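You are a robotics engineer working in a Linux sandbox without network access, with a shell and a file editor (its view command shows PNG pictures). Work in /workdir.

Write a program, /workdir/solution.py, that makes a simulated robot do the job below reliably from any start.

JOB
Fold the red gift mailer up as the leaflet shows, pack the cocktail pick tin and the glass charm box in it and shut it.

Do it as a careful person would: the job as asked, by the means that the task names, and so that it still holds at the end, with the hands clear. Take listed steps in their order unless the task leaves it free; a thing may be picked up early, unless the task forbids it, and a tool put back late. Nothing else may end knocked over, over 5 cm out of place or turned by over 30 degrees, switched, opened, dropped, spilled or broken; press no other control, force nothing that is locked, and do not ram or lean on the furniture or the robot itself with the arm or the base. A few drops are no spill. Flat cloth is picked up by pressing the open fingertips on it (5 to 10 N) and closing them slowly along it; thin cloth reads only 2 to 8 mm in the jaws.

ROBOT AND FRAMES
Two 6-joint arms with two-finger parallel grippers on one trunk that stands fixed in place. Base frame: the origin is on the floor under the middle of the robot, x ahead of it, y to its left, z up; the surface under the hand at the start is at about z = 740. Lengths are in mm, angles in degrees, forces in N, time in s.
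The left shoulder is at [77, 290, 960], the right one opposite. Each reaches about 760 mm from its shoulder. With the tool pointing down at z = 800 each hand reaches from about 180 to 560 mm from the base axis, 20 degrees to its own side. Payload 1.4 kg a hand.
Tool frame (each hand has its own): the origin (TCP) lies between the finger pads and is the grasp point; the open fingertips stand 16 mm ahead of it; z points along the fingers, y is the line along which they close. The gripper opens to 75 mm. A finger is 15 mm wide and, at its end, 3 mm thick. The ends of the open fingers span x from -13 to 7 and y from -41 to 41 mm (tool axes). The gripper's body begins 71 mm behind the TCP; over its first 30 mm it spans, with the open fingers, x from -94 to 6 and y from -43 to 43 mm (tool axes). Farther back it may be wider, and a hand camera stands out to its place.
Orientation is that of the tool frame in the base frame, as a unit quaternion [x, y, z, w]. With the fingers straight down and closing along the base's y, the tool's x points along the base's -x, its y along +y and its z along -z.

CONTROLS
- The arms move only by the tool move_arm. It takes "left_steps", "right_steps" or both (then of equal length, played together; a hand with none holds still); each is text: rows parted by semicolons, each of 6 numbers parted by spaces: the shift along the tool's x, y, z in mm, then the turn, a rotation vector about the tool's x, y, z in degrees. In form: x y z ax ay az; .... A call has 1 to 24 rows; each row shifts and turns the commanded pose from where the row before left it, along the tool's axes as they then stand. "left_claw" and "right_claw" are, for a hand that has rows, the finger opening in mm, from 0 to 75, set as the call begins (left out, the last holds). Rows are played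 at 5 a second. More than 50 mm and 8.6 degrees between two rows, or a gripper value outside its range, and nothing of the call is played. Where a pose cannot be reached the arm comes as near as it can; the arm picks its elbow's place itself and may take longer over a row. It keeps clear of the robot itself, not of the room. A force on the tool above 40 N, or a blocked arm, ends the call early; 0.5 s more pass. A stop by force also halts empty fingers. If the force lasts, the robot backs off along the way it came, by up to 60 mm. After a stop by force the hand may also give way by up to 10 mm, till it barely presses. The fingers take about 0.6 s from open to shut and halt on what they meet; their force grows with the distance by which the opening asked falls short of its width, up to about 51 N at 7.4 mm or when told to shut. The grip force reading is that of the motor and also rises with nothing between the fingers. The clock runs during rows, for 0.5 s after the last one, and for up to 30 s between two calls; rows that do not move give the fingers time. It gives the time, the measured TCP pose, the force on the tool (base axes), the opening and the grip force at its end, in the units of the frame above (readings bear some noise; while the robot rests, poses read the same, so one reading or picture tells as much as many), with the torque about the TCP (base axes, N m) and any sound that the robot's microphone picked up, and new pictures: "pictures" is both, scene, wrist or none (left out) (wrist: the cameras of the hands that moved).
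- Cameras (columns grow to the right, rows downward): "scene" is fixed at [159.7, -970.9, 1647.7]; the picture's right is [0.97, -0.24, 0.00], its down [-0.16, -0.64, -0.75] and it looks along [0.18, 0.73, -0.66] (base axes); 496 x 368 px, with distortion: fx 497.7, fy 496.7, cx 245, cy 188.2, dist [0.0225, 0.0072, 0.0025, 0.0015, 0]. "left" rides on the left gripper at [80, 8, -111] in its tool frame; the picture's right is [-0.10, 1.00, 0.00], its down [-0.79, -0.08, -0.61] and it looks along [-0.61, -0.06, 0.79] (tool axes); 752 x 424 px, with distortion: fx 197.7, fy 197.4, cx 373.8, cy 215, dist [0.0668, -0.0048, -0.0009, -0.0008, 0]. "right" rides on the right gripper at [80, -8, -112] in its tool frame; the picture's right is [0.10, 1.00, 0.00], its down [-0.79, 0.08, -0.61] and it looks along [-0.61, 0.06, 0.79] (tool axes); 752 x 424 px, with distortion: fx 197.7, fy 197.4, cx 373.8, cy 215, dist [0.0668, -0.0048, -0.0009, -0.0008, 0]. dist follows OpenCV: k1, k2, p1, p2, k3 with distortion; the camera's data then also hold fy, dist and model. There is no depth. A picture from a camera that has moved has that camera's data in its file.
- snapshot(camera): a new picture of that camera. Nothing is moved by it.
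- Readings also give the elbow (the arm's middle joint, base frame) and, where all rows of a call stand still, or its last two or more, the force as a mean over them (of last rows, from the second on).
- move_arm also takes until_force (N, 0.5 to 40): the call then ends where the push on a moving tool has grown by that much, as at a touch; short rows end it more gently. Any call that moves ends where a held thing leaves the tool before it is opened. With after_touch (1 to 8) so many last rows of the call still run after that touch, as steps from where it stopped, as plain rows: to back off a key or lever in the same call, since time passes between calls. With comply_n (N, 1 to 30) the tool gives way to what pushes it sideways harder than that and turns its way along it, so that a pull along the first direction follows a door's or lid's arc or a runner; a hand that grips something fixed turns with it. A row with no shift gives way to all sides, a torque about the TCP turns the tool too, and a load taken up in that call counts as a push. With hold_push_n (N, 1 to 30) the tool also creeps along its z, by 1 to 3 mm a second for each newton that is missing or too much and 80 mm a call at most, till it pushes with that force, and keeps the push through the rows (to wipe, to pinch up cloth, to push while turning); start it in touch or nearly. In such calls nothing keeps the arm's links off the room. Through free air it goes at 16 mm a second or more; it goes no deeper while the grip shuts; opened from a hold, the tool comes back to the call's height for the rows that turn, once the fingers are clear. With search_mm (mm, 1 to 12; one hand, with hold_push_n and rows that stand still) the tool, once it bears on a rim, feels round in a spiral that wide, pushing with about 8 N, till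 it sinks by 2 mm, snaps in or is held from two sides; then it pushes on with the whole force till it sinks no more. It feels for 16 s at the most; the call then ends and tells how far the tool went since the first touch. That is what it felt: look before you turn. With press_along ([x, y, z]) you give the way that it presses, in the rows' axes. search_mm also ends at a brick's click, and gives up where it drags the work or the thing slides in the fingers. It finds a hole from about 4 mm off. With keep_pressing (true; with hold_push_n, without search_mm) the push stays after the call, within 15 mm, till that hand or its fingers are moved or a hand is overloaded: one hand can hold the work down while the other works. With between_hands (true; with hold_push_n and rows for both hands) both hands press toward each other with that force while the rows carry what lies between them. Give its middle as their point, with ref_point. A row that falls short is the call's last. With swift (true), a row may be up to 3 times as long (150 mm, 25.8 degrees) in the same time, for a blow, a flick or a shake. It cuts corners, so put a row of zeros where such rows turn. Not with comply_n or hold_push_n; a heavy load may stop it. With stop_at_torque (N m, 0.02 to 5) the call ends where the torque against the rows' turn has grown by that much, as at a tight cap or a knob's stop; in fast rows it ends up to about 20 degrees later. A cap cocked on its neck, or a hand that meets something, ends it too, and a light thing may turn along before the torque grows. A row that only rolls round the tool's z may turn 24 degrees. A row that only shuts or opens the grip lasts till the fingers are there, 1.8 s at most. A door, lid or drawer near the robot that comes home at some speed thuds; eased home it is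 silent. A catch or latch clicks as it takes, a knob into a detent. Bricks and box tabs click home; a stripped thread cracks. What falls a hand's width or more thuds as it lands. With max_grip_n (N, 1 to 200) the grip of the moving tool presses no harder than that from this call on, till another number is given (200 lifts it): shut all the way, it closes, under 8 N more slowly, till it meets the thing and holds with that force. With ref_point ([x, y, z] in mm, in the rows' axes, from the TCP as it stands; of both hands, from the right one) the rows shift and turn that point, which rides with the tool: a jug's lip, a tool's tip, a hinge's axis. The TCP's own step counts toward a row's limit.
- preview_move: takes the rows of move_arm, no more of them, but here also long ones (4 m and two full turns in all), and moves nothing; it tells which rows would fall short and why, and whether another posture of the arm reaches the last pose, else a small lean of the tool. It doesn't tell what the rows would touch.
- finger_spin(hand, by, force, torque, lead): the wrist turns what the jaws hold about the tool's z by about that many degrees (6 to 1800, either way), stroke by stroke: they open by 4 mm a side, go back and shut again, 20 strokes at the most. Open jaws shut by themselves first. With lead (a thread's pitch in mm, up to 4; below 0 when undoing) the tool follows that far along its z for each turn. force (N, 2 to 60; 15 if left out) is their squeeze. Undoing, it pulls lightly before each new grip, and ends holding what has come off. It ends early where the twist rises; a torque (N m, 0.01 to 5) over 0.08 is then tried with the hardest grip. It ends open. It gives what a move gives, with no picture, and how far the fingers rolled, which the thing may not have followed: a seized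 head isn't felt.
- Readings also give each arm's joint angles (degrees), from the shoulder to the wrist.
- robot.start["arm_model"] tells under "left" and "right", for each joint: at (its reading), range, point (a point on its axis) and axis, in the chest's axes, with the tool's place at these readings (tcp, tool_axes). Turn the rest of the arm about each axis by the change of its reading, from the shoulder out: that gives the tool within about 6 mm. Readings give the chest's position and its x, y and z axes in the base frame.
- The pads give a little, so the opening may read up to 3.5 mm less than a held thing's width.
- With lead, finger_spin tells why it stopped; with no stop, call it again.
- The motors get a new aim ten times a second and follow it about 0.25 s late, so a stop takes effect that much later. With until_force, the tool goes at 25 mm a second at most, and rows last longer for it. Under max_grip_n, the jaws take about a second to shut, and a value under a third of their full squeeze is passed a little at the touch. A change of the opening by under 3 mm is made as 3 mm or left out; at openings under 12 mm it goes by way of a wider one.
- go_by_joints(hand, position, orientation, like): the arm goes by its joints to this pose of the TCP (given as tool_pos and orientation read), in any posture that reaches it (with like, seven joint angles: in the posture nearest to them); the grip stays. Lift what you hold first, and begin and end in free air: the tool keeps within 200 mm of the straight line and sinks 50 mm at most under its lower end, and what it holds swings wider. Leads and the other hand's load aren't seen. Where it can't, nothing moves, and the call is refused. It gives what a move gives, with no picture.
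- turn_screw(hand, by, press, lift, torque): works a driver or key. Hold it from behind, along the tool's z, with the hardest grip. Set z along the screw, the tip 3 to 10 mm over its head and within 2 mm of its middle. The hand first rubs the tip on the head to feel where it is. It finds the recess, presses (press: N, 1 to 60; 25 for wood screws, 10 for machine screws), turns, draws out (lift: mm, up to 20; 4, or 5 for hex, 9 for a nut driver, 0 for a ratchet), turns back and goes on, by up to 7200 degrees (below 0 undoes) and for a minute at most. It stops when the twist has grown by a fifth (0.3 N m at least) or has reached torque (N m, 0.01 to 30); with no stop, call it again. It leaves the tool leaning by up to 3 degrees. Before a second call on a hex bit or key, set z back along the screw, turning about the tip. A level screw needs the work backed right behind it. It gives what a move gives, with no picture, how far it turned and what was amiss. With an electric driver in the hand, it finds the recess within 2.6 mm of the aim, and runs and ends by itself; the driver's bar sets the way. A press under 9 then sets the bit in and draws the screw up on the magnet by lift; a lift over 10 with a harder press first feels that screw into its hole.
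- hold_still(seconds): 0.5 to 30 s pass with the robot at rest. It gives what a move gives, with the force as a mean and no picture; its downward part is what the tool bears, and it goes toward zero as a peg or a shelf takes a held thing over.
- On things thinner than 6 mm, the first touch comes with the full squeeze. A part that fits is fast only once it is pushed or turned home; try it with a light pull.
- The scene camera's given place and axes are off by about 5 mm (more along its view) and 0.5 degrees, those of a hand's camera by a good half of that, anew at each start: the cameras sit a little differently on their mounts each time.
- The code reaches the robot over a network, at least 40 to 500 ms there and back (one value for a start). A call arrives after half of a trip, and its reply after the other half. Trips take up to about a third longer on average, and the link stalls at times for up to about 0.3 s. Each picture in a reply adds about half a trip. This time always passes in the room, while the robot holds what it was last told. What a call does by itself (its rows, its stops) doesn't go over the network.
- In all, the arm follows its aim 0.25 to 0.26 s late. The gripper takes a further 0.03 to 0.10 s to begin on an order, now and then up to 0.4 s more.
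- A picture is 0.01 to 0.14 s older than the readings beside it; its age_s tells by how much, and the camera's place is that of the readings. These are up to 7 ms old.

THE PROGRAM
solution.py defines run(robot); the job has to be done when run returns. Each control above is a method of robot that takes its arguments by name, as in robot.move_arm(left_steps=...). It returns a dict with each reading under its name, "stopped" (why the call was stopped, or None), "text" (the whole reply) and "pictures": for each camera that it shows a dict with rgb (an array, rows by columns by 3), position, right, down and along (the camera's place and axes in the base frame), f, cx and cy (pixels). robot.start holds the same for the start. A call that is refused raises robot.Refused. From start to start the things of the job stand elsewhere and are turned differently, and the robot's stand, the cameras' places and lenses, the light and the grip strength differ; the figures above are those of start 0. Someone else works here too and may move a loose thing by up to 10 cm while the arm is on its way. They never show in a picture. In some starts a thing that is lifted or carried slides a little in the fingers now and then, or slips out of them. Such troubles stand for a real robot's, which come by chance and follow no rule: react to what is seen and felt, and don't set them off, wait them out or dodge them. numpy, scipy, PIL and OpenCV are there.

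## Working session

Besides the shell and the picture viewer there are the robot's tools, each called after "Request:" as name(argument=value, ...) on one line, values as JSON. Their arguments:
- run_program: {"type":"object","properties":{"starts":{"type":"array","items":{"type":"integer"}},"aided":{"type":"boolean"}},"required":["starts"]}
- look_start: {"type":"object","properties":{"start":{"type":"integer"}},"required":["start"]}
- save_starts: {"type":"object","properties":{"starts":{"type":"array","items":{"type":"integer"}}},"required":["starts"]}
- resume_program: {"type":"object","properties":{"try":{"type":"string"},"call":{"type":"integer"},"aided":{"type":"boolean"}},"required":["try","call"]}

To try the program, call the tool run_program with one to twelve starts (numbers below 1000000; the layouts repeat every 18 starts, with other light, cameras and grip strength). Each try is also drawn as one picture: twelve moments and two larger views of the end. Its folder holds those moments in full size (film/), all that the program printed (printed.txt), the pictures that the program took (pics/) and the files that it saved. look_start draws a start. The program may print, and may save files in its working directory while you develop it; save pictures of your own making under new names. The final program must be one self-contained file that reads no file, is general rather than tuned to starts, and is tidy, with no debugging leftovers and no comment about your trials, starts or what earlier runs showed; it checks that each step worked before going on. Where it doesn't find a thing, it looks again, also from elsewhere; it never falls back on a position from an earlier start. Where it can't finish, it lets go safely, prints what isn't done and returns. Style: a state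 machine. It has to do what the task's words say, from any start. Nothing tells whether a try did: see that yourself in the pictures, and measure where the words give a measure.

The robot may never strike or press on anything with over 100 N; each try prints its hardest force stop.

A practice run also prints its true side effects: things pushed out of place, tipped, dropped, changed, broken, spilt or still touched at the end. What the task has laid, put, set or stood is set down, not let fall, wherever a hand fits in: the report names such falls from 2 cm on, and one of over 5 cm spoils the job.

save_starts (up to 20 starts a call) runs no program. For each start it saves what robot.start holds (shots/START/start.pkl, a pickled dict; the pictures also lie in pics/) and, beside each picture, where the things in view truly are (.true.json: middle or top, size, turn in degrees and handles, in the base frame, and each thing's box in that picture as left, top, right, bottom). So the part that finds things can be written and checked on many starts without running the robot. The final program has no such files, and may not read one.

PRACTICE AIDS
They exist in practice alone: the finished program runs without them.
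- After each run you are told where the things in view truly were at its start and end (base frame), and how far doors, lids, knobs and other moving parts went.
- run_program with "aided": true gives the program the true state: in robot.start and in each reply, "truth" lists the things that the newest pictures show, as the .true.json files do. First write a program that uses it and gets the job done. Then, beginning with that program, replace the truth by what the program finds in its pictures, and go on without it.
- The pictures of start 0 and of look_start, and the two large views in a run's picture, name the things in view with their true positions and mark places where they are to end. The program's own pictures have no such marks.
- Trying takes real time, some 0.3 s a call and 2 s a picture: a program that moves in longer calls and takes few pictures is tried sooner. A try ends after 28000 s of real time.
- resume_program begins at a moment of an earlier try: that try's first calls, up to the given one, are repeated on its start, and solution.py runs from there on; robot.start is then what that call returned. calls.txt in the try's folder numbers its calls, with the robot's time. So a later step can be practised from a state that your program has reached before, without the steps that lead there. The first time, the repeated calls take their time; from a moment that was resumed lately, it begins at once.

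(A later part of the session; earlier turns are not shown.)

```bash
cd /workdir && ls && cat lib1.py
```

```text
avg.npy
cam.py
col0.py
col1.py
col2.py
colS.pkl
colx.npy
crop.py
dry.py
e1.py
e10.py
e11.py
e12.py
e13.py
e14.py
e15.py
e16.py
e17.py
e18.py
e19.py
e2.py
e20.py
e21.py
e22.py
e23.py
e24.py
e25.py
e26.py
e27.py
e28.py
e29.py
e3.py
e30.py
e31.py
e32.py
e33.py
e34.py
e35.py
e36.py
e37.py
e38.py
e39.py
e4.py
e40.py
e41.py
e42.py
e5.py
e6.py
e7.py
e8.py
e9.py
fit0.py
fit1.py
fits.pkl
geo0.py
kin.py
lastpics.py
lay.pkl
lg.py
lib0.py
lib1.py
model.py
mont.py
o.sh
oo.sh
out.txt
pics
plan.py
runs
shots
solution.py
st.py
start0
t1.py
t10.py
t11.py
t12.py
t13.py
t14.py
t15.py
t16.py
t17.py
t2.py
t3.py
t4.py
t5.py
t6.py
t7.py
t8.py
t9.py
v
import numpy as np, cv2, pickle, time, json
from scipy.spatial.transform import Rotation as Rot
from scipy.ndimage import map_coordinates, gaussian_filter
np.set_printoptions(precision=1, suppress=True, linewidth=220)
SIDES=('left','right'); J6=[0,1,3,4,5,6]; A=lambda *x: np.array(x,float)
def rv(v):
    v=np.radians(np.asarray(v,float)); t=np.sqrt(v@v)
    if t<1e-12: return np.eye(3)
    a=v/t; K=np.array([[0,-a[2],a[1]],[a[2],0,-a[0]],[-a[1],a[0],0]]); return np.eye(3)+np.sin(t)*K+(1-np.cos(t))*K@K
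def lg(R): return np.degrees(cv2.Rodrigues(R)[0].ravel())
def unit(v): v=np.array(v,float); return v/np.linalg.norm(v)
def frame(z,x):
    z=unit(z); x=unit(np.array(x,float)-np.dot(x,z)*z); return np.column_stack([x,np.cross(z,x),z])
DOWN=frame([0,0,-1],[-1,0,0]); TIP=A(0,0,16)
KP=A(80,80,80,10,10,10); FLEX=A(.05,.03,.08,.55,.3,.3); FR=A(.4,.8,.6,.45,.45,.35)
class Arm:
    def __init__(s,m,chest):
        s.at=np.array(m['at'])[J6]; s.P=np.array(m['point'])[J6]+chest; s.A=np.array(m['axis'])[J6]; s.A/=np.linalg.norm(s.A,axis=1)[:,None]
        s.tcp=np.array(m['tcp'])+chest; s.R=Rot.from_matrix(np.array(m['tool_axes']).T).as_matrix(); s.rng=np.array(m['range'])[J6]
    def fk(s,q,full=False):
        R=np.eye(3); t=np.zeros(3); P=[];Ax=[]
        for i in range(6):
            P.append(R@s.P[i]+t); Ax.append(R@s.A[i])
            Q=rv(s.A[i]*(q[i]-s.at[i])); t=t+R@(s.P[i]-Q@s.P[i]); R=R@Q
        return (R@s.tcp+t,R@s.R)+((np.array(P),np.array(Ax)) if full else ())
    def jac(s,q):
        p,R,P,Ax=s.fk(q,True); return p,R,np.vstack([np.cross(Ax,p-P).T*np.pi/180,Ax.T])
    def ik(s,p,R,q):
        q=np.array(q,float); W=A(1,1,1,3,3,3)
        for it in range(40):
            p0,R0,J=s.jac(q); e=np.r_[p-p0,lg(R@R0.T)]*W
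            if e@e<1e-4: break
            J=J*W[:,None]; d=np.linalg.solve(J.T@J+1e-3*np.eye(6),J.T@e); q+=d*min(1,25/abs(d).max())
        return q,np.sqrt(e@e)
    def margin(s,q): return np.minimum(q-s.rng[:,0],s.rng[:,1]-q)
    def sag(s,q):
        p,R,P,Ax=s.fk(q,True)
        ms=[(1,1.2,(P[1]+P[2])/2),(2,1.0,(P[2]+P[3])/2),(3,0.45,P[4]),(4,0.4,P[5]),(5,0.7,P[5]+R[:,2]*40)]
        return np.array([sum(m*((c[0]-P[i,0])*Ax[i,1]-(c[1]-P[i,1])*Ax[i,0]) for j,m,c in ms if j>=i) for i in range(6)])*9.81e-3*A(0,.03,.08,.55,.3,0)
def camRt(p): return np.column_stack([p['right'],p['down'],p['along']]),np.array(p['position'],float)
def proj(p,X,Rt):
    X=(np.asarray(X,float)-Rt[1])@Rt[0]; z=np.maximum(X[...,2],1)
    x=X[...,0]/z; y=X[...,1]/z; k1,k2,p1,p2,k3=p['dist']; r2=np.minimum(x*x+y*y,9)
    g=1+k1*r2+k2*r2**2+k3*r2**3
    return np.stack([p['f']*(x*g+2*p1*x*y+p2*(r2+2*x*x))+p['cx'],p['fy']*(y*g+p1*(r2+2*y*y)+2*p2*x*y)+p['cy']],-1)
HALF=[(0,-109.5),(5,-110.8),(8.7,-114.5),(10,-119.5),(90,-119.5),(90,-117),(115,-116),(141,-102),(141,-59),(141,-56.5),(156.3,-56.5),(156.3,-53),(163,-52.5),(223,-50),
 (223,50),(163,52.5),(156.3,53),(156.3,56.5),(141,56.5),(141,59),(141,101),(116,115),(90,117),(90,119.5),(82.3,119.5),(100,125.5),(118,141),(134.5,166),(134.5,201),(82.3,219),(82.3,228),(77,228),(77,262),(74,273),(66,280),(55,283),(0,283)]
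def samples(half,step=4):
    P=np.array(half,float); P=np.vstack([P,(P*[-1,1])[::-1][1:-1]]); pts=[];nr=[]
    for i in range(len(P)):
        a,b=P[i],P[(i+1)%len(P)]; L=np.linalg.norm(b-a)
        if L<9: continue
        k=int((L-4)//step)+1; d=(b-a)/L
        for t in np.linspace(3,L-3,k): pts.append([*(a+t*d),2.5]); nr.append([d[1],-d[0],0])
    return np.array(pts),np.array(nr)
BX,BN=samples(HALF)
def edges(p,X,N,Rt,rng,ch):
    q=proj(p,X,Rt); n=proj(p,X+0.5*N,Rt)-q
    T=np.cross(N,[0,0,1.]); t=proj(p,X+0.5*T,Rt)-q; t/=np.linalg.norm(t,axis=1)[:,None]+1e-9
    m=np.stack([t[:,1],-t[:,0]],1); m*=np.sign((m*n).sum(1))[:,None]
    s=np.arange(-rng-3,rng+3.01,0.5); g=q[:,None]+s[None,:,None]*m[:,None]; H,W=ch[0].shape; Xc=(X-Rt[1])@Rt[0]
    ok=(g[...,0].min(1)>1)&(g[...,0].max(1)<W-2)&(g[...,1].min(1)>1)&(g[...,1].max(1)<H-2)&(Xc[:,2]>0.3*np.linalg.norm(Xc,axis=1))
    r,G=[map_coordinates(c,[g[...,1],g[...,0]],order=1,mode='nearest') for c in ch]
    d=r[:,:-4]-r[:,4:]; d=d[:,4:-4]; k=d.argmax(1); i=np.arange(len(k))
    kk=np.clip(k,1,d.shape[1]-2); a,b,c=d[i,kk-1],d[i,kk],d[i,kk+1]
    off=s[kk+6]+0.5*np.clip(0.5*(a-c)/np.minimum(a-2*b+c,-1e-6),-1,1)
    ok&=(k==kk)&(r[i,kk+1]>0.42)&(r[i,kk+11]<0.36)&(G[i,kk+11]>0.9*G[i,kk+1])&(b>0.08)
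    return ok,q+off[:,None]*m,m
def chans(p):
    f=gaussian_filter(p['rgb'].astype(np.float32),(0.7,0.7,0)); return (f[...,0]-f[...,1])/(f[...,0]+10),f[...,1]
def fitcam(p,X,N,Rt,rngs=(20,12,7,4,3,3)):
    R,t=Rt; ch=chans(p)
    for rng in rngs:
        ok,e,m=edges(p,X,N,(R,t),rng,ch)
        if ok.sum()<20: return None
        for it in range(3):
            def res(x): return ((proj(p,X[ok],(rv(x[3:])@R,t+x[:3]))-e[ok])*m[ok]).sum(1)
            r0=res(np.zeros(6)); J=np.stack([(res(np.eye(6)[k]*0.01)-r0)/0.01 for k in range(6)],1)
            w=1/(1+(r0/(0.2*rng))**2); Hs=J.T@(w[:,None]*J); x=-np.linalg.solve(Hs+0.01*np.eye(6),J.T@(w*r0))
            R=rv(x[3:])@R; t=t+x[:3]
    return (R,t),ok,r0,Hs
class Bot:
    def __init__(s,robot):
        s.r=robot; s.last=robot.start; s.log=[robot.start]; s.out=open('out.txt','w'); s.n=0
        s.arm={h:Arm(robot.start['arm_model'][h],A(0,0,960)) for h in SIDES} if 'arm_model' in robot.start else None
        s.cmd={h:s.meas(h) for h in SIDES}
        s.cal={h:np.zeros(12) for h in SIDES}; s.obs={h:[] for h in SIDES}; s.loc={h:np.zeros(3) for h in SIDES}
        s.aim={}; s.qaim={}; s.tau={h:np.zeros(6) for h in SIDES}; s.Fi={h:np.zeros(3) for h in SIDES}; s.ff=1; s.fr={h:np.zeros(6) for h in SIDES}; s.bias={h:np.zeros(6) for h in SIDES}; s.T={}; s.note(robot.start)
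    def dump(s,name):
        pickle.dump({k:getattr(s,k) for k in ('tau','arm','cmd','cal','obs','loc','T','M','n','aim','qaim','fr','bias','Fi')}|{'arm':{h:vars(a) for h,a in s.arm.items()}},open(name+'.pkl','wb'))
    def load(s,path):
        d=pickle.load(open(path,'rb')); s.__dict__.update(d); s.arm={}
        for h in SIDES: s.arm[h]=Arm.__new__(Arm); s.arm[h].__dict__.update(d['arm'][h])
    def p(s,*a): print(*a,file=s.out,flush=True)
    def note(s,r):
        for t in r.get('truth',[]): s.T[t['name'].replace('red gift mailer ','')]=dict(t,n=s.n)
    def call(s,name,**kw):
        r=getattr(s.r,name)(**kw); s.log.append(r); s.n+=1; s.note(r)
        if 'left_tool_pos' in r: s.last=r
        return r
    def truth_pose(s):
        m=s.T['red gift mailer']; s.M=(A(*m['centre'][:2],740),rv([0,0,m['yaw']]))
    def W(s,*u): return s.M[0]+s.M[1]@A(*u)
    def meas(s,h,r=None):
        r=r or s.last; return np.array(r[h+'_tool_pos'],float),Rot.from_quat(r[h+'_orientation']).as_matrix()
    def q(s,h,r=None): return np.array((r or s.last)[h+'_joint angles'])[J6]
    def true(s,h,r=None):
        a=s.arm[h]; p,R=s.meas(h,r); q,_=a.ik(p,R,s.q(h,r)); p,R=a.fk(q+s.cal[h][:6]+a.sag(q)-(s.tau[h]*FLEX if r is None else 0)); return p+s.loc[h],R
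    def tip(s,h,y=0):
        p,R=s.true(h); return s.M[1].T@(p+R@(TIP+[0,y,0])-s.M[0])
    def toread(s,h,p,R,q):
        a=s.arm[h]; qt,e=a.ik(p-s.loc[h],R,q+s.cal[h][:6]); q=qt-s.cal[h][:6]-a.sag(qt); return *a.fk(q),q,e
    def camera(s,h,pic,r=None):
        p0,R0=s.meas(h,r); C,c=camRt(pic); p,R=s.true(h,r); m=s.cal[h][6:]
        return R@rv(m[3:])@R0.T@C, p+R@(R0.T@(c-p0)+m[:3])
    def calib(s,h,pic,X=None,N=None):
        X=BX if X is None else X; N=BN if N is None else N
        f=fitcam(pic,X@s.M[1].T+s.M[0],N@s.M[1].T,s.camera(h,pic))
        if f is None or np.median(abs(f[2]))>.5: s.p('calib failed'); return
        s.obs[h].append((f[0],f[3],{k:pic[k] for k in pic if k!='rgb'},{k:v for k,v in s.last.items() if k.startswith(h)}))
        sig=A(2,2,2,3.5,2,3,.7,.7,1.5,.3,.3,.3)
        def res(x):
            s.cal[h]=x; o=[x/sig]
            for (C,c),H,p,r in s.obs[h]:
                C1,c1=s.camera(h,p,r); e=np.r_[c1-c,lg(C1@C.T)]
                Cv=np.linalg.inv(H)*1.+np.diag(A(1,1,1,.2,.2,.2)**2); o.append(np.linalg.solve(np.linalg.cholesky(Cv),e))
            return np.concatenate(o)
        x=s.cal[h].copy()
        for it in range(2):
            r0=res(x); J=np.stack([(res(x+np.eye(12)[k]*.05)-r0)/.05 for k in range(12)],1); x=x-np.linalg.lstsq(J,r0,rcond=None)[0]
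        r0=res(x); s.p('calib',h,f[1].sum(),x,r0[-6:])
    def rows(s,h,way,lin,ang):
        a=s.arm[h]; cp,cR=s.cmd[h]; out=[]
        if s.aim.get(h) is None:
            p,R=s.true(h); s.aim[h]=(p+R@TIP,R,np.zeros(3))
        p,R,F=s.aim[h]; q=s.q(h); qp=s.toread(h,p-R@TIP,R,q)[2]
        for w_ in way:
            p1,R1=w_[:2]; F1=w_[2] if len(w_)>2 else np.zeros(3)
            w=lg(R.T@R1); k=max(1,int(np.ceil(max(np.linalg.norm(p1-p)/lin,np.linalg.norm(w)/ang,np.linalg.norm(F1-F)/2.5)-.05)))
            for i in range(1,k+1):
                Ri=R@rv(w*i/k); pi=p+(p1-p)*i/k; _,_,q,e=s.toread(h,pi-Ri@TIP,Ri,q)
                t,Q,P,Ax=a.fk(q,True)
                tau=np.cross(Ax,t+Q@TIP-P)@(F+(F1-F)*i/k)/1000
                t1,Q1=a.fk(q+np.degrees(tau/KP)); sc=min(1,118/(np.linalg.norm(t1-t)+1e-6),22.5/(np.linalg.norm(lg(Q.T@Q1))+1e-6)); tau=tau*sc
                s.fr[h]=np.clip(s.fr[h]+(q-qp)*2,-FR,FR); qp=q
                s.tau[h]=tau; qc=q+np.degrees(tau/KP)+tau*FLEX+s.fr[h]*s.ff+s.bias[h]; np_,nR=a.fk(qc)
                if e>.5 or a.margin(qc).min()<5: s.p('  LIMIT',h,qc,round(e,1))
                d=np.r_[cR.T@(np_-cp),lg(cR.T@nR)]; m=int(np.ceil(max(np.linalg.norm(d[:3])/49,np.linalg.norm(d[3:])/8.5,.1)))
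                for _ in range(m):
                    out.append(np.r_[cR.T@(np_-cp)/(m-_),d[3:]/m]); cp=cp+cR@out[-1][:3]; cR=cR@rv(d[3:]/m)
            p,R,F=p1,R1,F1
        s.aim[h]=(p,R,F); s.qaim[h]=q
        return out
    def P(s,u,R,F=(0,0,0),y=0):
        return (s.M[0]+s.M[1]@(np.array(u,float)-R[:,1]*y),s.M[1]@R,s.M[1]@np.array(F,float))
    def go(s,left=None,right=None,lin=35,ang=7.5,still=0,again=2,**kw):
        rows={h:s.rows(h,w if isinstance(w,list) else [w],lin,ang) for h,w in (('left',left),('right',right)) if w is not None}
        n=max(len(r) for r in rows.values())+still
        for h in rows: rows[h]+= [np.zeros(6)]*(n-len(rows[h]))
        pics=kw.pop('pictures',None)
        for i in range(0,n,24):
            a={h+'_steps':';'.join(' '.join('%.3f'%x for x in r) for r in rows[h][i:i+24]) for h in rows}
            if pics and i+24>=n: a['pictures']=pics
            s.call('move_arm',**a,**kw)
            for h in rows:
                p,R=s.cmd[h]
                for r in rows[h][i:i+24]: p=p+R@r[:3]; R=R@rv(r[3:])
                s.cmd[h]=(p,R)
            ex=[l for l in s.last['text'].split('\n') if not any(l.startswith(k) for k in ('clock','left_','right_','chest','left joints allow','right joints allow'))]
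            if ex: s.p('   >>',ex)
            if s.last['stopped'] or any('out of reach' in l for l in ex):
                for h in rows: s.cmd[h]=s.meas(h); s.aim[h]=None; s.tau[h]=np.zeros(6)
                if 'left the tool' in str(s.last['stopped']) and again:
                    last=lambda w:w[-1] if isinstance(w,list) else w
                    return s.go(last(left),last(right),lin,ang,still,again=again-1,**kw,**({'pictures':pics} if pics else {}))
                raise Halt
            s.last['cmd']=dict(s.cmd); s.last['fr']=dict(s.fr); s.last['aim']=dict(s.aim)
        return s.last
    def settle(s,h,u,R,n=2,tol=1,y=0,**kw):
        s.go(**{h:s.P(u,R,y=y)},**kw)
        for i in range(n):
            if np.linalg.norm(u-s.tip(h,y))<tol: break
            q=s.arm[h].ik(*s.meas(h),s.q(h))[0]; s.bias[h]=s.bias[h]+(s.qaim[h]-q)*.8; s.go(**{h:s.P(u,R,y=y)})
    def force(s,h):
        a=s.arm[h]; q=a.ik(*s.meas(h),s.q(h))[0]; qc=a.ik(*s.cmd[h],q)[0]; t,Q,P,Ax=a.fk(q,True)
        J=np.cross(Ax,t+Q@TIP-P)/1000/KP[:,None]; w=1/FR
        return s.M[1].T@np.linalg.lstsq(J*w[:,None],np.radians(qc-q-s.bias[h])*w,rcond=None)[0]
    def ang(s):
        return ' '.join(''.join(w[0] for w in k.split())+'=%d'%t['now'] for k,t in sorted(s.T.items()) if 'now' in t and t['n']==s.n and abs(t['now'])>.5)
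    def show(s,tag='',hs=SIDES,y=0):
        o=f"{s.n} {tag}"
        for h in hs:
            p,R=s.true(h); Q=s.M[1].T
            o+=f" | {h[0]} {s.tip(h,y)}"+(f" e{Q@(p+R@TIP-s.aim[h][0])}" if s.aim.get(h) else '')+f" F{s.force(h)}"
        m=s.T['red gift mailer']; d=s.M[1].T@(m['centre']-s.M[0])
        s.p(o,'|',s.ang(),'M(%d %d %d %d %d)'%(*d.round(),m['yaw'],m['tilt']) if m['n']==s.n else '')
    def snap(s,c): return s.call('snapshot',camera=c)['pictures'][c]
    def save(s): pickle.dump(s.log,open('log.pkl','wb'))
def tool(az,tilt,xaz):
    """Fingers point down, leaning so that they aim toward azimuth az by tilt; tool x (camera side) toward azimuth xaz."""
    a=np.radians(az); return rv(A(np.sin(a),-np.cos(a),0)*tilt)@frame([0,0,-1],[np.cos(np.radians(xaz)),np.sin(np.radians(xaz)),0])
PARK={'left':(A(330,330,900),DOWN),'right':(A(330,-330,900),DOWN)}
def prologue(b):
    b.truth_pose(); b.go(**PARK,left_claw=0,right_claw=0,pictures='scene')
    for h,sg in (('left',-1),('right',1)):
        for u,R in (([sg*60,40,100],tool(90,10,-90+sg*20)),([sg*20,60,70],tool(90+sg*80,25,-90+sg*80)),([sg*10,20,80],tool(90-sg*40,15,-90-sg*30)),([sg*60,0,60],tool(90,30,-90))):
            b.go(**{h:b.P(u,R)},pictures='wrist',still=1); b.calib(h,b.last['pictures'][h])
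        b.go(**{h:PARK[h]})
def cs(a): return np.cos(np.radians(a)),np.sin(np.radians(a))
def scoop(b,h,edge,az,r0,xaz,steps,t0=10,F=5,y0=16,tag='scoop'):
    """edge: point on the free edge; az: way to the hinge; steps: (angle, radius, push, tilt)"""
    d=A(*cs(az),0); E=A(*edge,0); Z=A(0,0,1); R=tool(az,t0,xaz); y=-y0*np.sign(R[:,1]@d)
    b.go(**{h:b.P(E-10*d+20*Z,R,y=y),h+'_claw':30})
    b.settle(h,E-9*d+8*Z,R,y=y,n=1)
    b.go(**{h:b.P(E-8*d,R,-3*Z,y)},lin=3,still=1); z0=b.tip(h,y)[2]
    b.go(**{h:[b.P(E-7*d+z0*Z,R,-1.5*Z,y),b.P(E+z0*Z,R,F*d-1.5*Z,y)]},lin=3); b.show(tag+' push',[h],y)
    E=E+d*((b.tip(h,y)-E)@d)+z0*Z
    way=[]
    for a,r,f,t in steps:
        c,s=cs(a); e=-d*c+Z*s; way.append(b.P(E+r0*d+r*e,tool(az,t,xaz),-f*e,y))
    b.go(**{h:way},lin=6); b.show(tag+' lift',[h],y)
    return y
class W:
    """Waypoint: fingertip u, tool R, set force F, finger offset y, constrained direction n."""
    def __init__(s,u,R,F=(0,0,0),y=0,n=None): s.u=np.array(u,float); s.R=R; s.F=np.array(F,float); s.y=y; s.n=None if n is None else unit(n)
def stiff(b,h):
    t,Q,P,Ax=b.arm[h].fk(b.q(h),True); J=np.cross(Ax,t+Q@TIP-P)@b.M[1]/1000
    return np.linalg.inv(J.T@(J/KP[:,None]))/1000
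def track(b,left=None,right=None,cap=8,gain=.8,keep=False,tag=None,lin=12,hold=None,**kw):
    ways={h:(w if isinstance(w,list) else [w]) for h,w in (('left',left),('right',right)) if w is not None}
    if not hasattr(b,'Fi'): b.Fi={h:np.zeros(3) for h in SIDES}
    for h in ways:
        if not keep and h!=hold: b.Fi[h]=np.zeros(3)
    for i in range(max(len(w) for w in ways.values())):
        cur={h:w[min(i,len(w)-1)] for h,w in ways.items()}; a={}
        for h,w in cur.items():
            u=w.u
            if w.n is not None: u=u+w.n*((b.tip(h,w.y)-u)@w.n if getattr(w,'float',False) else 0); b.Fi[h]-=w.n*(b.Fi[h]@w.n)
            a[h]=b.P(u,w.R,w.F+b.Fi[h],w.y)
        b.go(**a,lin=lin,**kw)
        for h,w in cur.items():
            e=w.u-b.tip(h,w.y); Pn=np.eye(3) if w.n is None else np.eye(3)-np.outer(w.n,w.n)
            F=b.Fi[h]+gain*Pn@stiff(b,h)@Pn@e; b.Fi[h]=F*min(1,cap/(np.linalg.norm(F)+1e-9))
        if tag is not None: b.p(b.n,tag,*[f'{h[0]} {b.tip(h,w.y)} e{b.tip(h,w.y)-w.u} Fi{b.Fi[h]}' for h,w in cur.items()],b.ang(),b.mp())
def _mp(s):
    m=s.T['red gift mailer']; d=s.M[1].T@(m['centre']-s.M[0]); y0=np.degrees(np.arctan2(s.M[1][1,0],s.M[1][0,0]))
    return 'M(%d %d %d y%d t%d)'%(*d.round(),round(m['yaw']-y0),m['tilt']) if m['n']==s.n else ''
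Bot.mp=_mp
def tool2(tu,tv,xaz):
    """Fingers aim tu degrees toward +u and tv toward +v."""
    z=unit([np.tan(np.radians(tu)),np.tan(np.radians(tv)),-1]); return tool(np.degrees(np.arctan2(z[1],z[0])),np.degrees(np.arccos(-z[2])),xaz)
def low(R): return 1+max(-7*R[2,0],6*R[2,0])
def engage(b,h,edge,az,R,F=6,y0=31,tag=None):
    d=A(*cs(az),0); E=A(*edge,0); Z=A(0,0,1); y=-y0*np.sign(R[:,1]@d); z0=low(R)
    b.go(**{h:b.P(E-8*d+20*Z,R,y=y),h+'_claw':2*y0-2})
    b.settle(h,E-7*d+(z0+5)*Z,R,y=y,n=1)
    b.go(**{h:b.P(E-6*d+z0*Z,R,-4*Z,y)},lin=3,still=1); z0=b.tip(h,y)[2]
    for f,fz in ((1,3),(3,3),(F,3),(F,1)):
        b.go(**{h:b.P(E+z0*Z,R,f*d-fz*Z,y)},lin=3)
    if tag: b.show(tag+' push z0=%.1f'%z0,[h],y)
    return y,E+d*((b.tip(h,y)-E)@d)+z0*Z
def guard(f):
    def run(robot):
        b=Bot(robot)
        try: f(b)
        except Halt: b.p('HALT')
        b.dump('s1'); b.save()
    return run
class Halt(Exception): pass
def press(b,h,uv,R,N=18,op=0,z=2.5):
    b.go(**{h:b.P([*uv,20],R),h+'_claw':op})
    b.go(**{h:b.P([*uv,z],R,[0,0,-2])},lin=8)
    u=b.tip(h); b.go(**{h:b.P(u,R,[0,0,-N])}); b.Fi[h]=np.zeros(3)
    return W(b.tip(h),R,[0,0,-N],n=[0,0,1])
def blade(az,under,lean,xaz): return tool(az,under,xaz)@rv([0,-lean,0])
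def yo(R,az,op): return -(op/2+1)*np.sign(R[:,1]@A(*cs(az),0))
HAND={1:'right',-1:'left'}; Z=A(0,0,1)
def tr(b,ways,**kw): track(b,ways.get('left'),ways.get('right'),**kw)
def lift(b,*hs,dz=25):
    for h in hs: b.Fi[h]=np.zeros(3)
    R={h:b.M[1].T@b.aim[h][1] for h in hs}
    b.go(**{h:[b.P(b.tip(h),R[h]),b.P(b.tip(h)+dz*Z,R[h])] for h in hs})
def drag(b,X,Y,yaw,N=9,tag=None):
    Rs={HAND[s]:blade(0,0,22,90-90*s) for s in (1,-1)}; U={HAND[s]:A(140*s,-22,3) for s in (1,-1)}
    b.go(**{h:b.P(U[h]+30*Z,Rs[h]) for h in SIDES},left_claw=0,right_claw=0)
    b.go(**{h:b.P(U[h]+2*Z,Rs[h],-2*Z) for h in SIDES},lin=8)
    b.go(**{h:b.P(b.tip(h),Rs[h],-N*Z) for h in SIDES}); U={h:b.tip(h) for h in SIDES}
    o,Q=b.M; y0=np.degrees(np.arctan2(Q[1,0],Q[0,0])); d=A(X,Y,740)-o; k=int(max(np.linalg.norm(d)/25,abs(yaw-y0)/7))+1
    for h in SIDES: b.Fi[h]=np.zeros(3)
    for t in list(np.arange(1,k+1)/k)+[1]*5:
        b.M=(o+d*t,rv([0,0,y0+(yaw-y0)*t])); e={h:(U[h]-b.tip(h))*[1,1,0] for h in SIDES}
        if t==1 and max(np.linalg.norm(x) for x in e.values())<4: break
        tr(b,{h:W(U[h],Rs[h],-N*Z+.4*N*e[h]/max(4,np.linalg.norm(e[h])),n=Z) for h in SIDES},keep=True,cap=4,tag=tag)
    lift(b,*SIDES); b.truth_pose(); b.p('dragged',b.M[0],b.T['red gift mailer']['yaw'])
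def engage(b,h,edge,az,R,F=6,op=60,tag=None):
    d=A(*cs(az),0); E=A(*edge,0); y=yo(R,az,op); z0=low(R)
    b.go(**{h:b.P(E-13*d+20*Z,R,y=y),h+'_claw':op})
    b.settle(h,E-13*d+(z0+5)*Z,R,y=y,n=1)
    b.go(**{h:b.P(E-13*d+z0*Z,R,-6*Z,y)},lin=3,still=1); t0=b.tip(h,y); z0=t0[2]
    b.go(**{h:[b.P(E-10*d+z0*Z,R,-3*Z,y),b.P(E-3*d+z0*Z,R,2*d-3*Z,y)]+[b.P(E+z0*Z,R,f*d-3*Z,y) for f in np.arange(2,F+.1,.7)]},lin=1.5); t1=b.tip(h,y)
    b.go(**{h:b.P(E+z0*Z,R,F*d-Z,y)},lin=3); t=b.tip(h,y)
    if tag: b.p(b.n,tag,*['(%.1f %.1f)'%((x-E)@d,x[2]) for x in (t0,t1,t)],b.mp())
    return y,E+d*((t-E)@d)+z0*Z
def yaw_of(b): return np.degrees(np.arctan2(b.M[1][1,0],b.M[1][0,0]))
def fold(b,h,C,e0,t0,r,angles,R,F,y,hold=None,f=0,slack=12,tag=None,cap=9,give=(1,1),side=lambda a:0,**kw):
    """Carries the fingertip round the hinge through C; e0, t0: radial and tangent at 0; F(a): push toward the hinge."""
    e0=np.array(e0,float); t0=np.array(t0,float); ax=np.cross(e0,t0); rad=r if callable(r) else (lambda a:r); dr=dx=0
    for a in angles:
        c,s=cs(a); e=e0*c+t0*s; t=t0*c-e0*s; Ra=R(a) if callable(R) else R
        w={h:b.P(C+(rad(a)+dr)*e+dx*ax,Ra,f*t-(F(a) if callable(F) else F)*e+side(a),y)}
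        if hold: w[hold[0]]=b.P(hold[1].u,hold[1].R,hold[1].F+b.Fi[hold[0]],hold[1].y)
        b.go(**w,lin=12,**kw); p=b.tip(h,y)-C; an=np.degrees(np.arctan2(p@t0,p@e0)); an=a+(an-a+180)%360-180; rr=np.hypot(p@t0,p@e0)
        f=np.clip(f+.7*(t@stiff(b,h)@t)*np.radians(a-an)*rr,-2,cap); dr=np.clip(give[0]*(rr-rad(a)),-slack,slack); dx=np.clip(give[1]*(p@ax),-slack,slack)
        if hold:
            g,H=hold; Pn=np.eye(3)-np.outer(H.n,H.n); G=b.Fi[g]+.8*Pn@stiff(b,g)@Pn@(H.u-b.tip(g,H.y)); b.Fi[g]=G*min(1,8/(np.linalg.norm(G)+1e-9))
        if tag: b.p(b.n,tag,'%d: %.0f r%+.1f x%+.1f f%.1f'%(a,an,rr-rad(a),p@ax,f),b.ang(),b.mp())
    return f
def flick(b,h,C,e0,t0,r,angles,R,F,f,y,side=lambda a:0,lin=14,**kw):
    e0=np.array(e0,float); t0=np.array(t0,float); w=[]
    for a in angles:
        c,s=cs(a); e=e0*c+t0*s; t=t0*c-e0*s
        w.append(b.P(C+r*e,R(a) if callable(R) else R,f(a)*t-F(a)*e+side(a),y))
    b.go(**{h:w},lin=lin,**kw); p=b.tip(h,y)-C
    return np.degrees(np.arctan2(p@t0,p@e0)),np.hypot(p@t0,p@e0)-r
def now(b,k): return b.T[k]['now']
def bwang(b):
    m=b.T['red gift mailer']; Q=rv([0,0,m['yaw']]); t=b.T['lid']; p=Q.T@(np.array(t['centre'])-m['centre']); c,s=cs(t['now'])
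    return np.degrees(np.arctan2(p[2],p[1]-56.5)-np.arctan2(54.75*s,63+54.75*c))
Bot.exp=lambda s,*a,**k: None
def claw(b,h,op,n=3,**kw):
    b.call('move_arm',**{h+'_steps':';'.join(['0 0 0 0 0 0']*n),h+'_claw':op},**kw)
    if b.last['stopped']: b.p('claw stopped',b.last['stopped']); b.cmd[h]=b.meas(h)
def press(b,h,uv,R,N=18,op=0,z=2.5):
    b.settle(h,A(*uv,z+9),R,n=1,tol=2,**{h+'_claw':op})
    b.go(**{h:b.P([*uv,z],R,[0,0,-3])},lin=6)
    u=b.tip(h); b.go(**{h:b.P(u,R,[0,0,-N])}); b.Fi[h]=np.zeros(3)
    return W(b.tip(h),R,[0,0,-N],n=[0,0,1])
```

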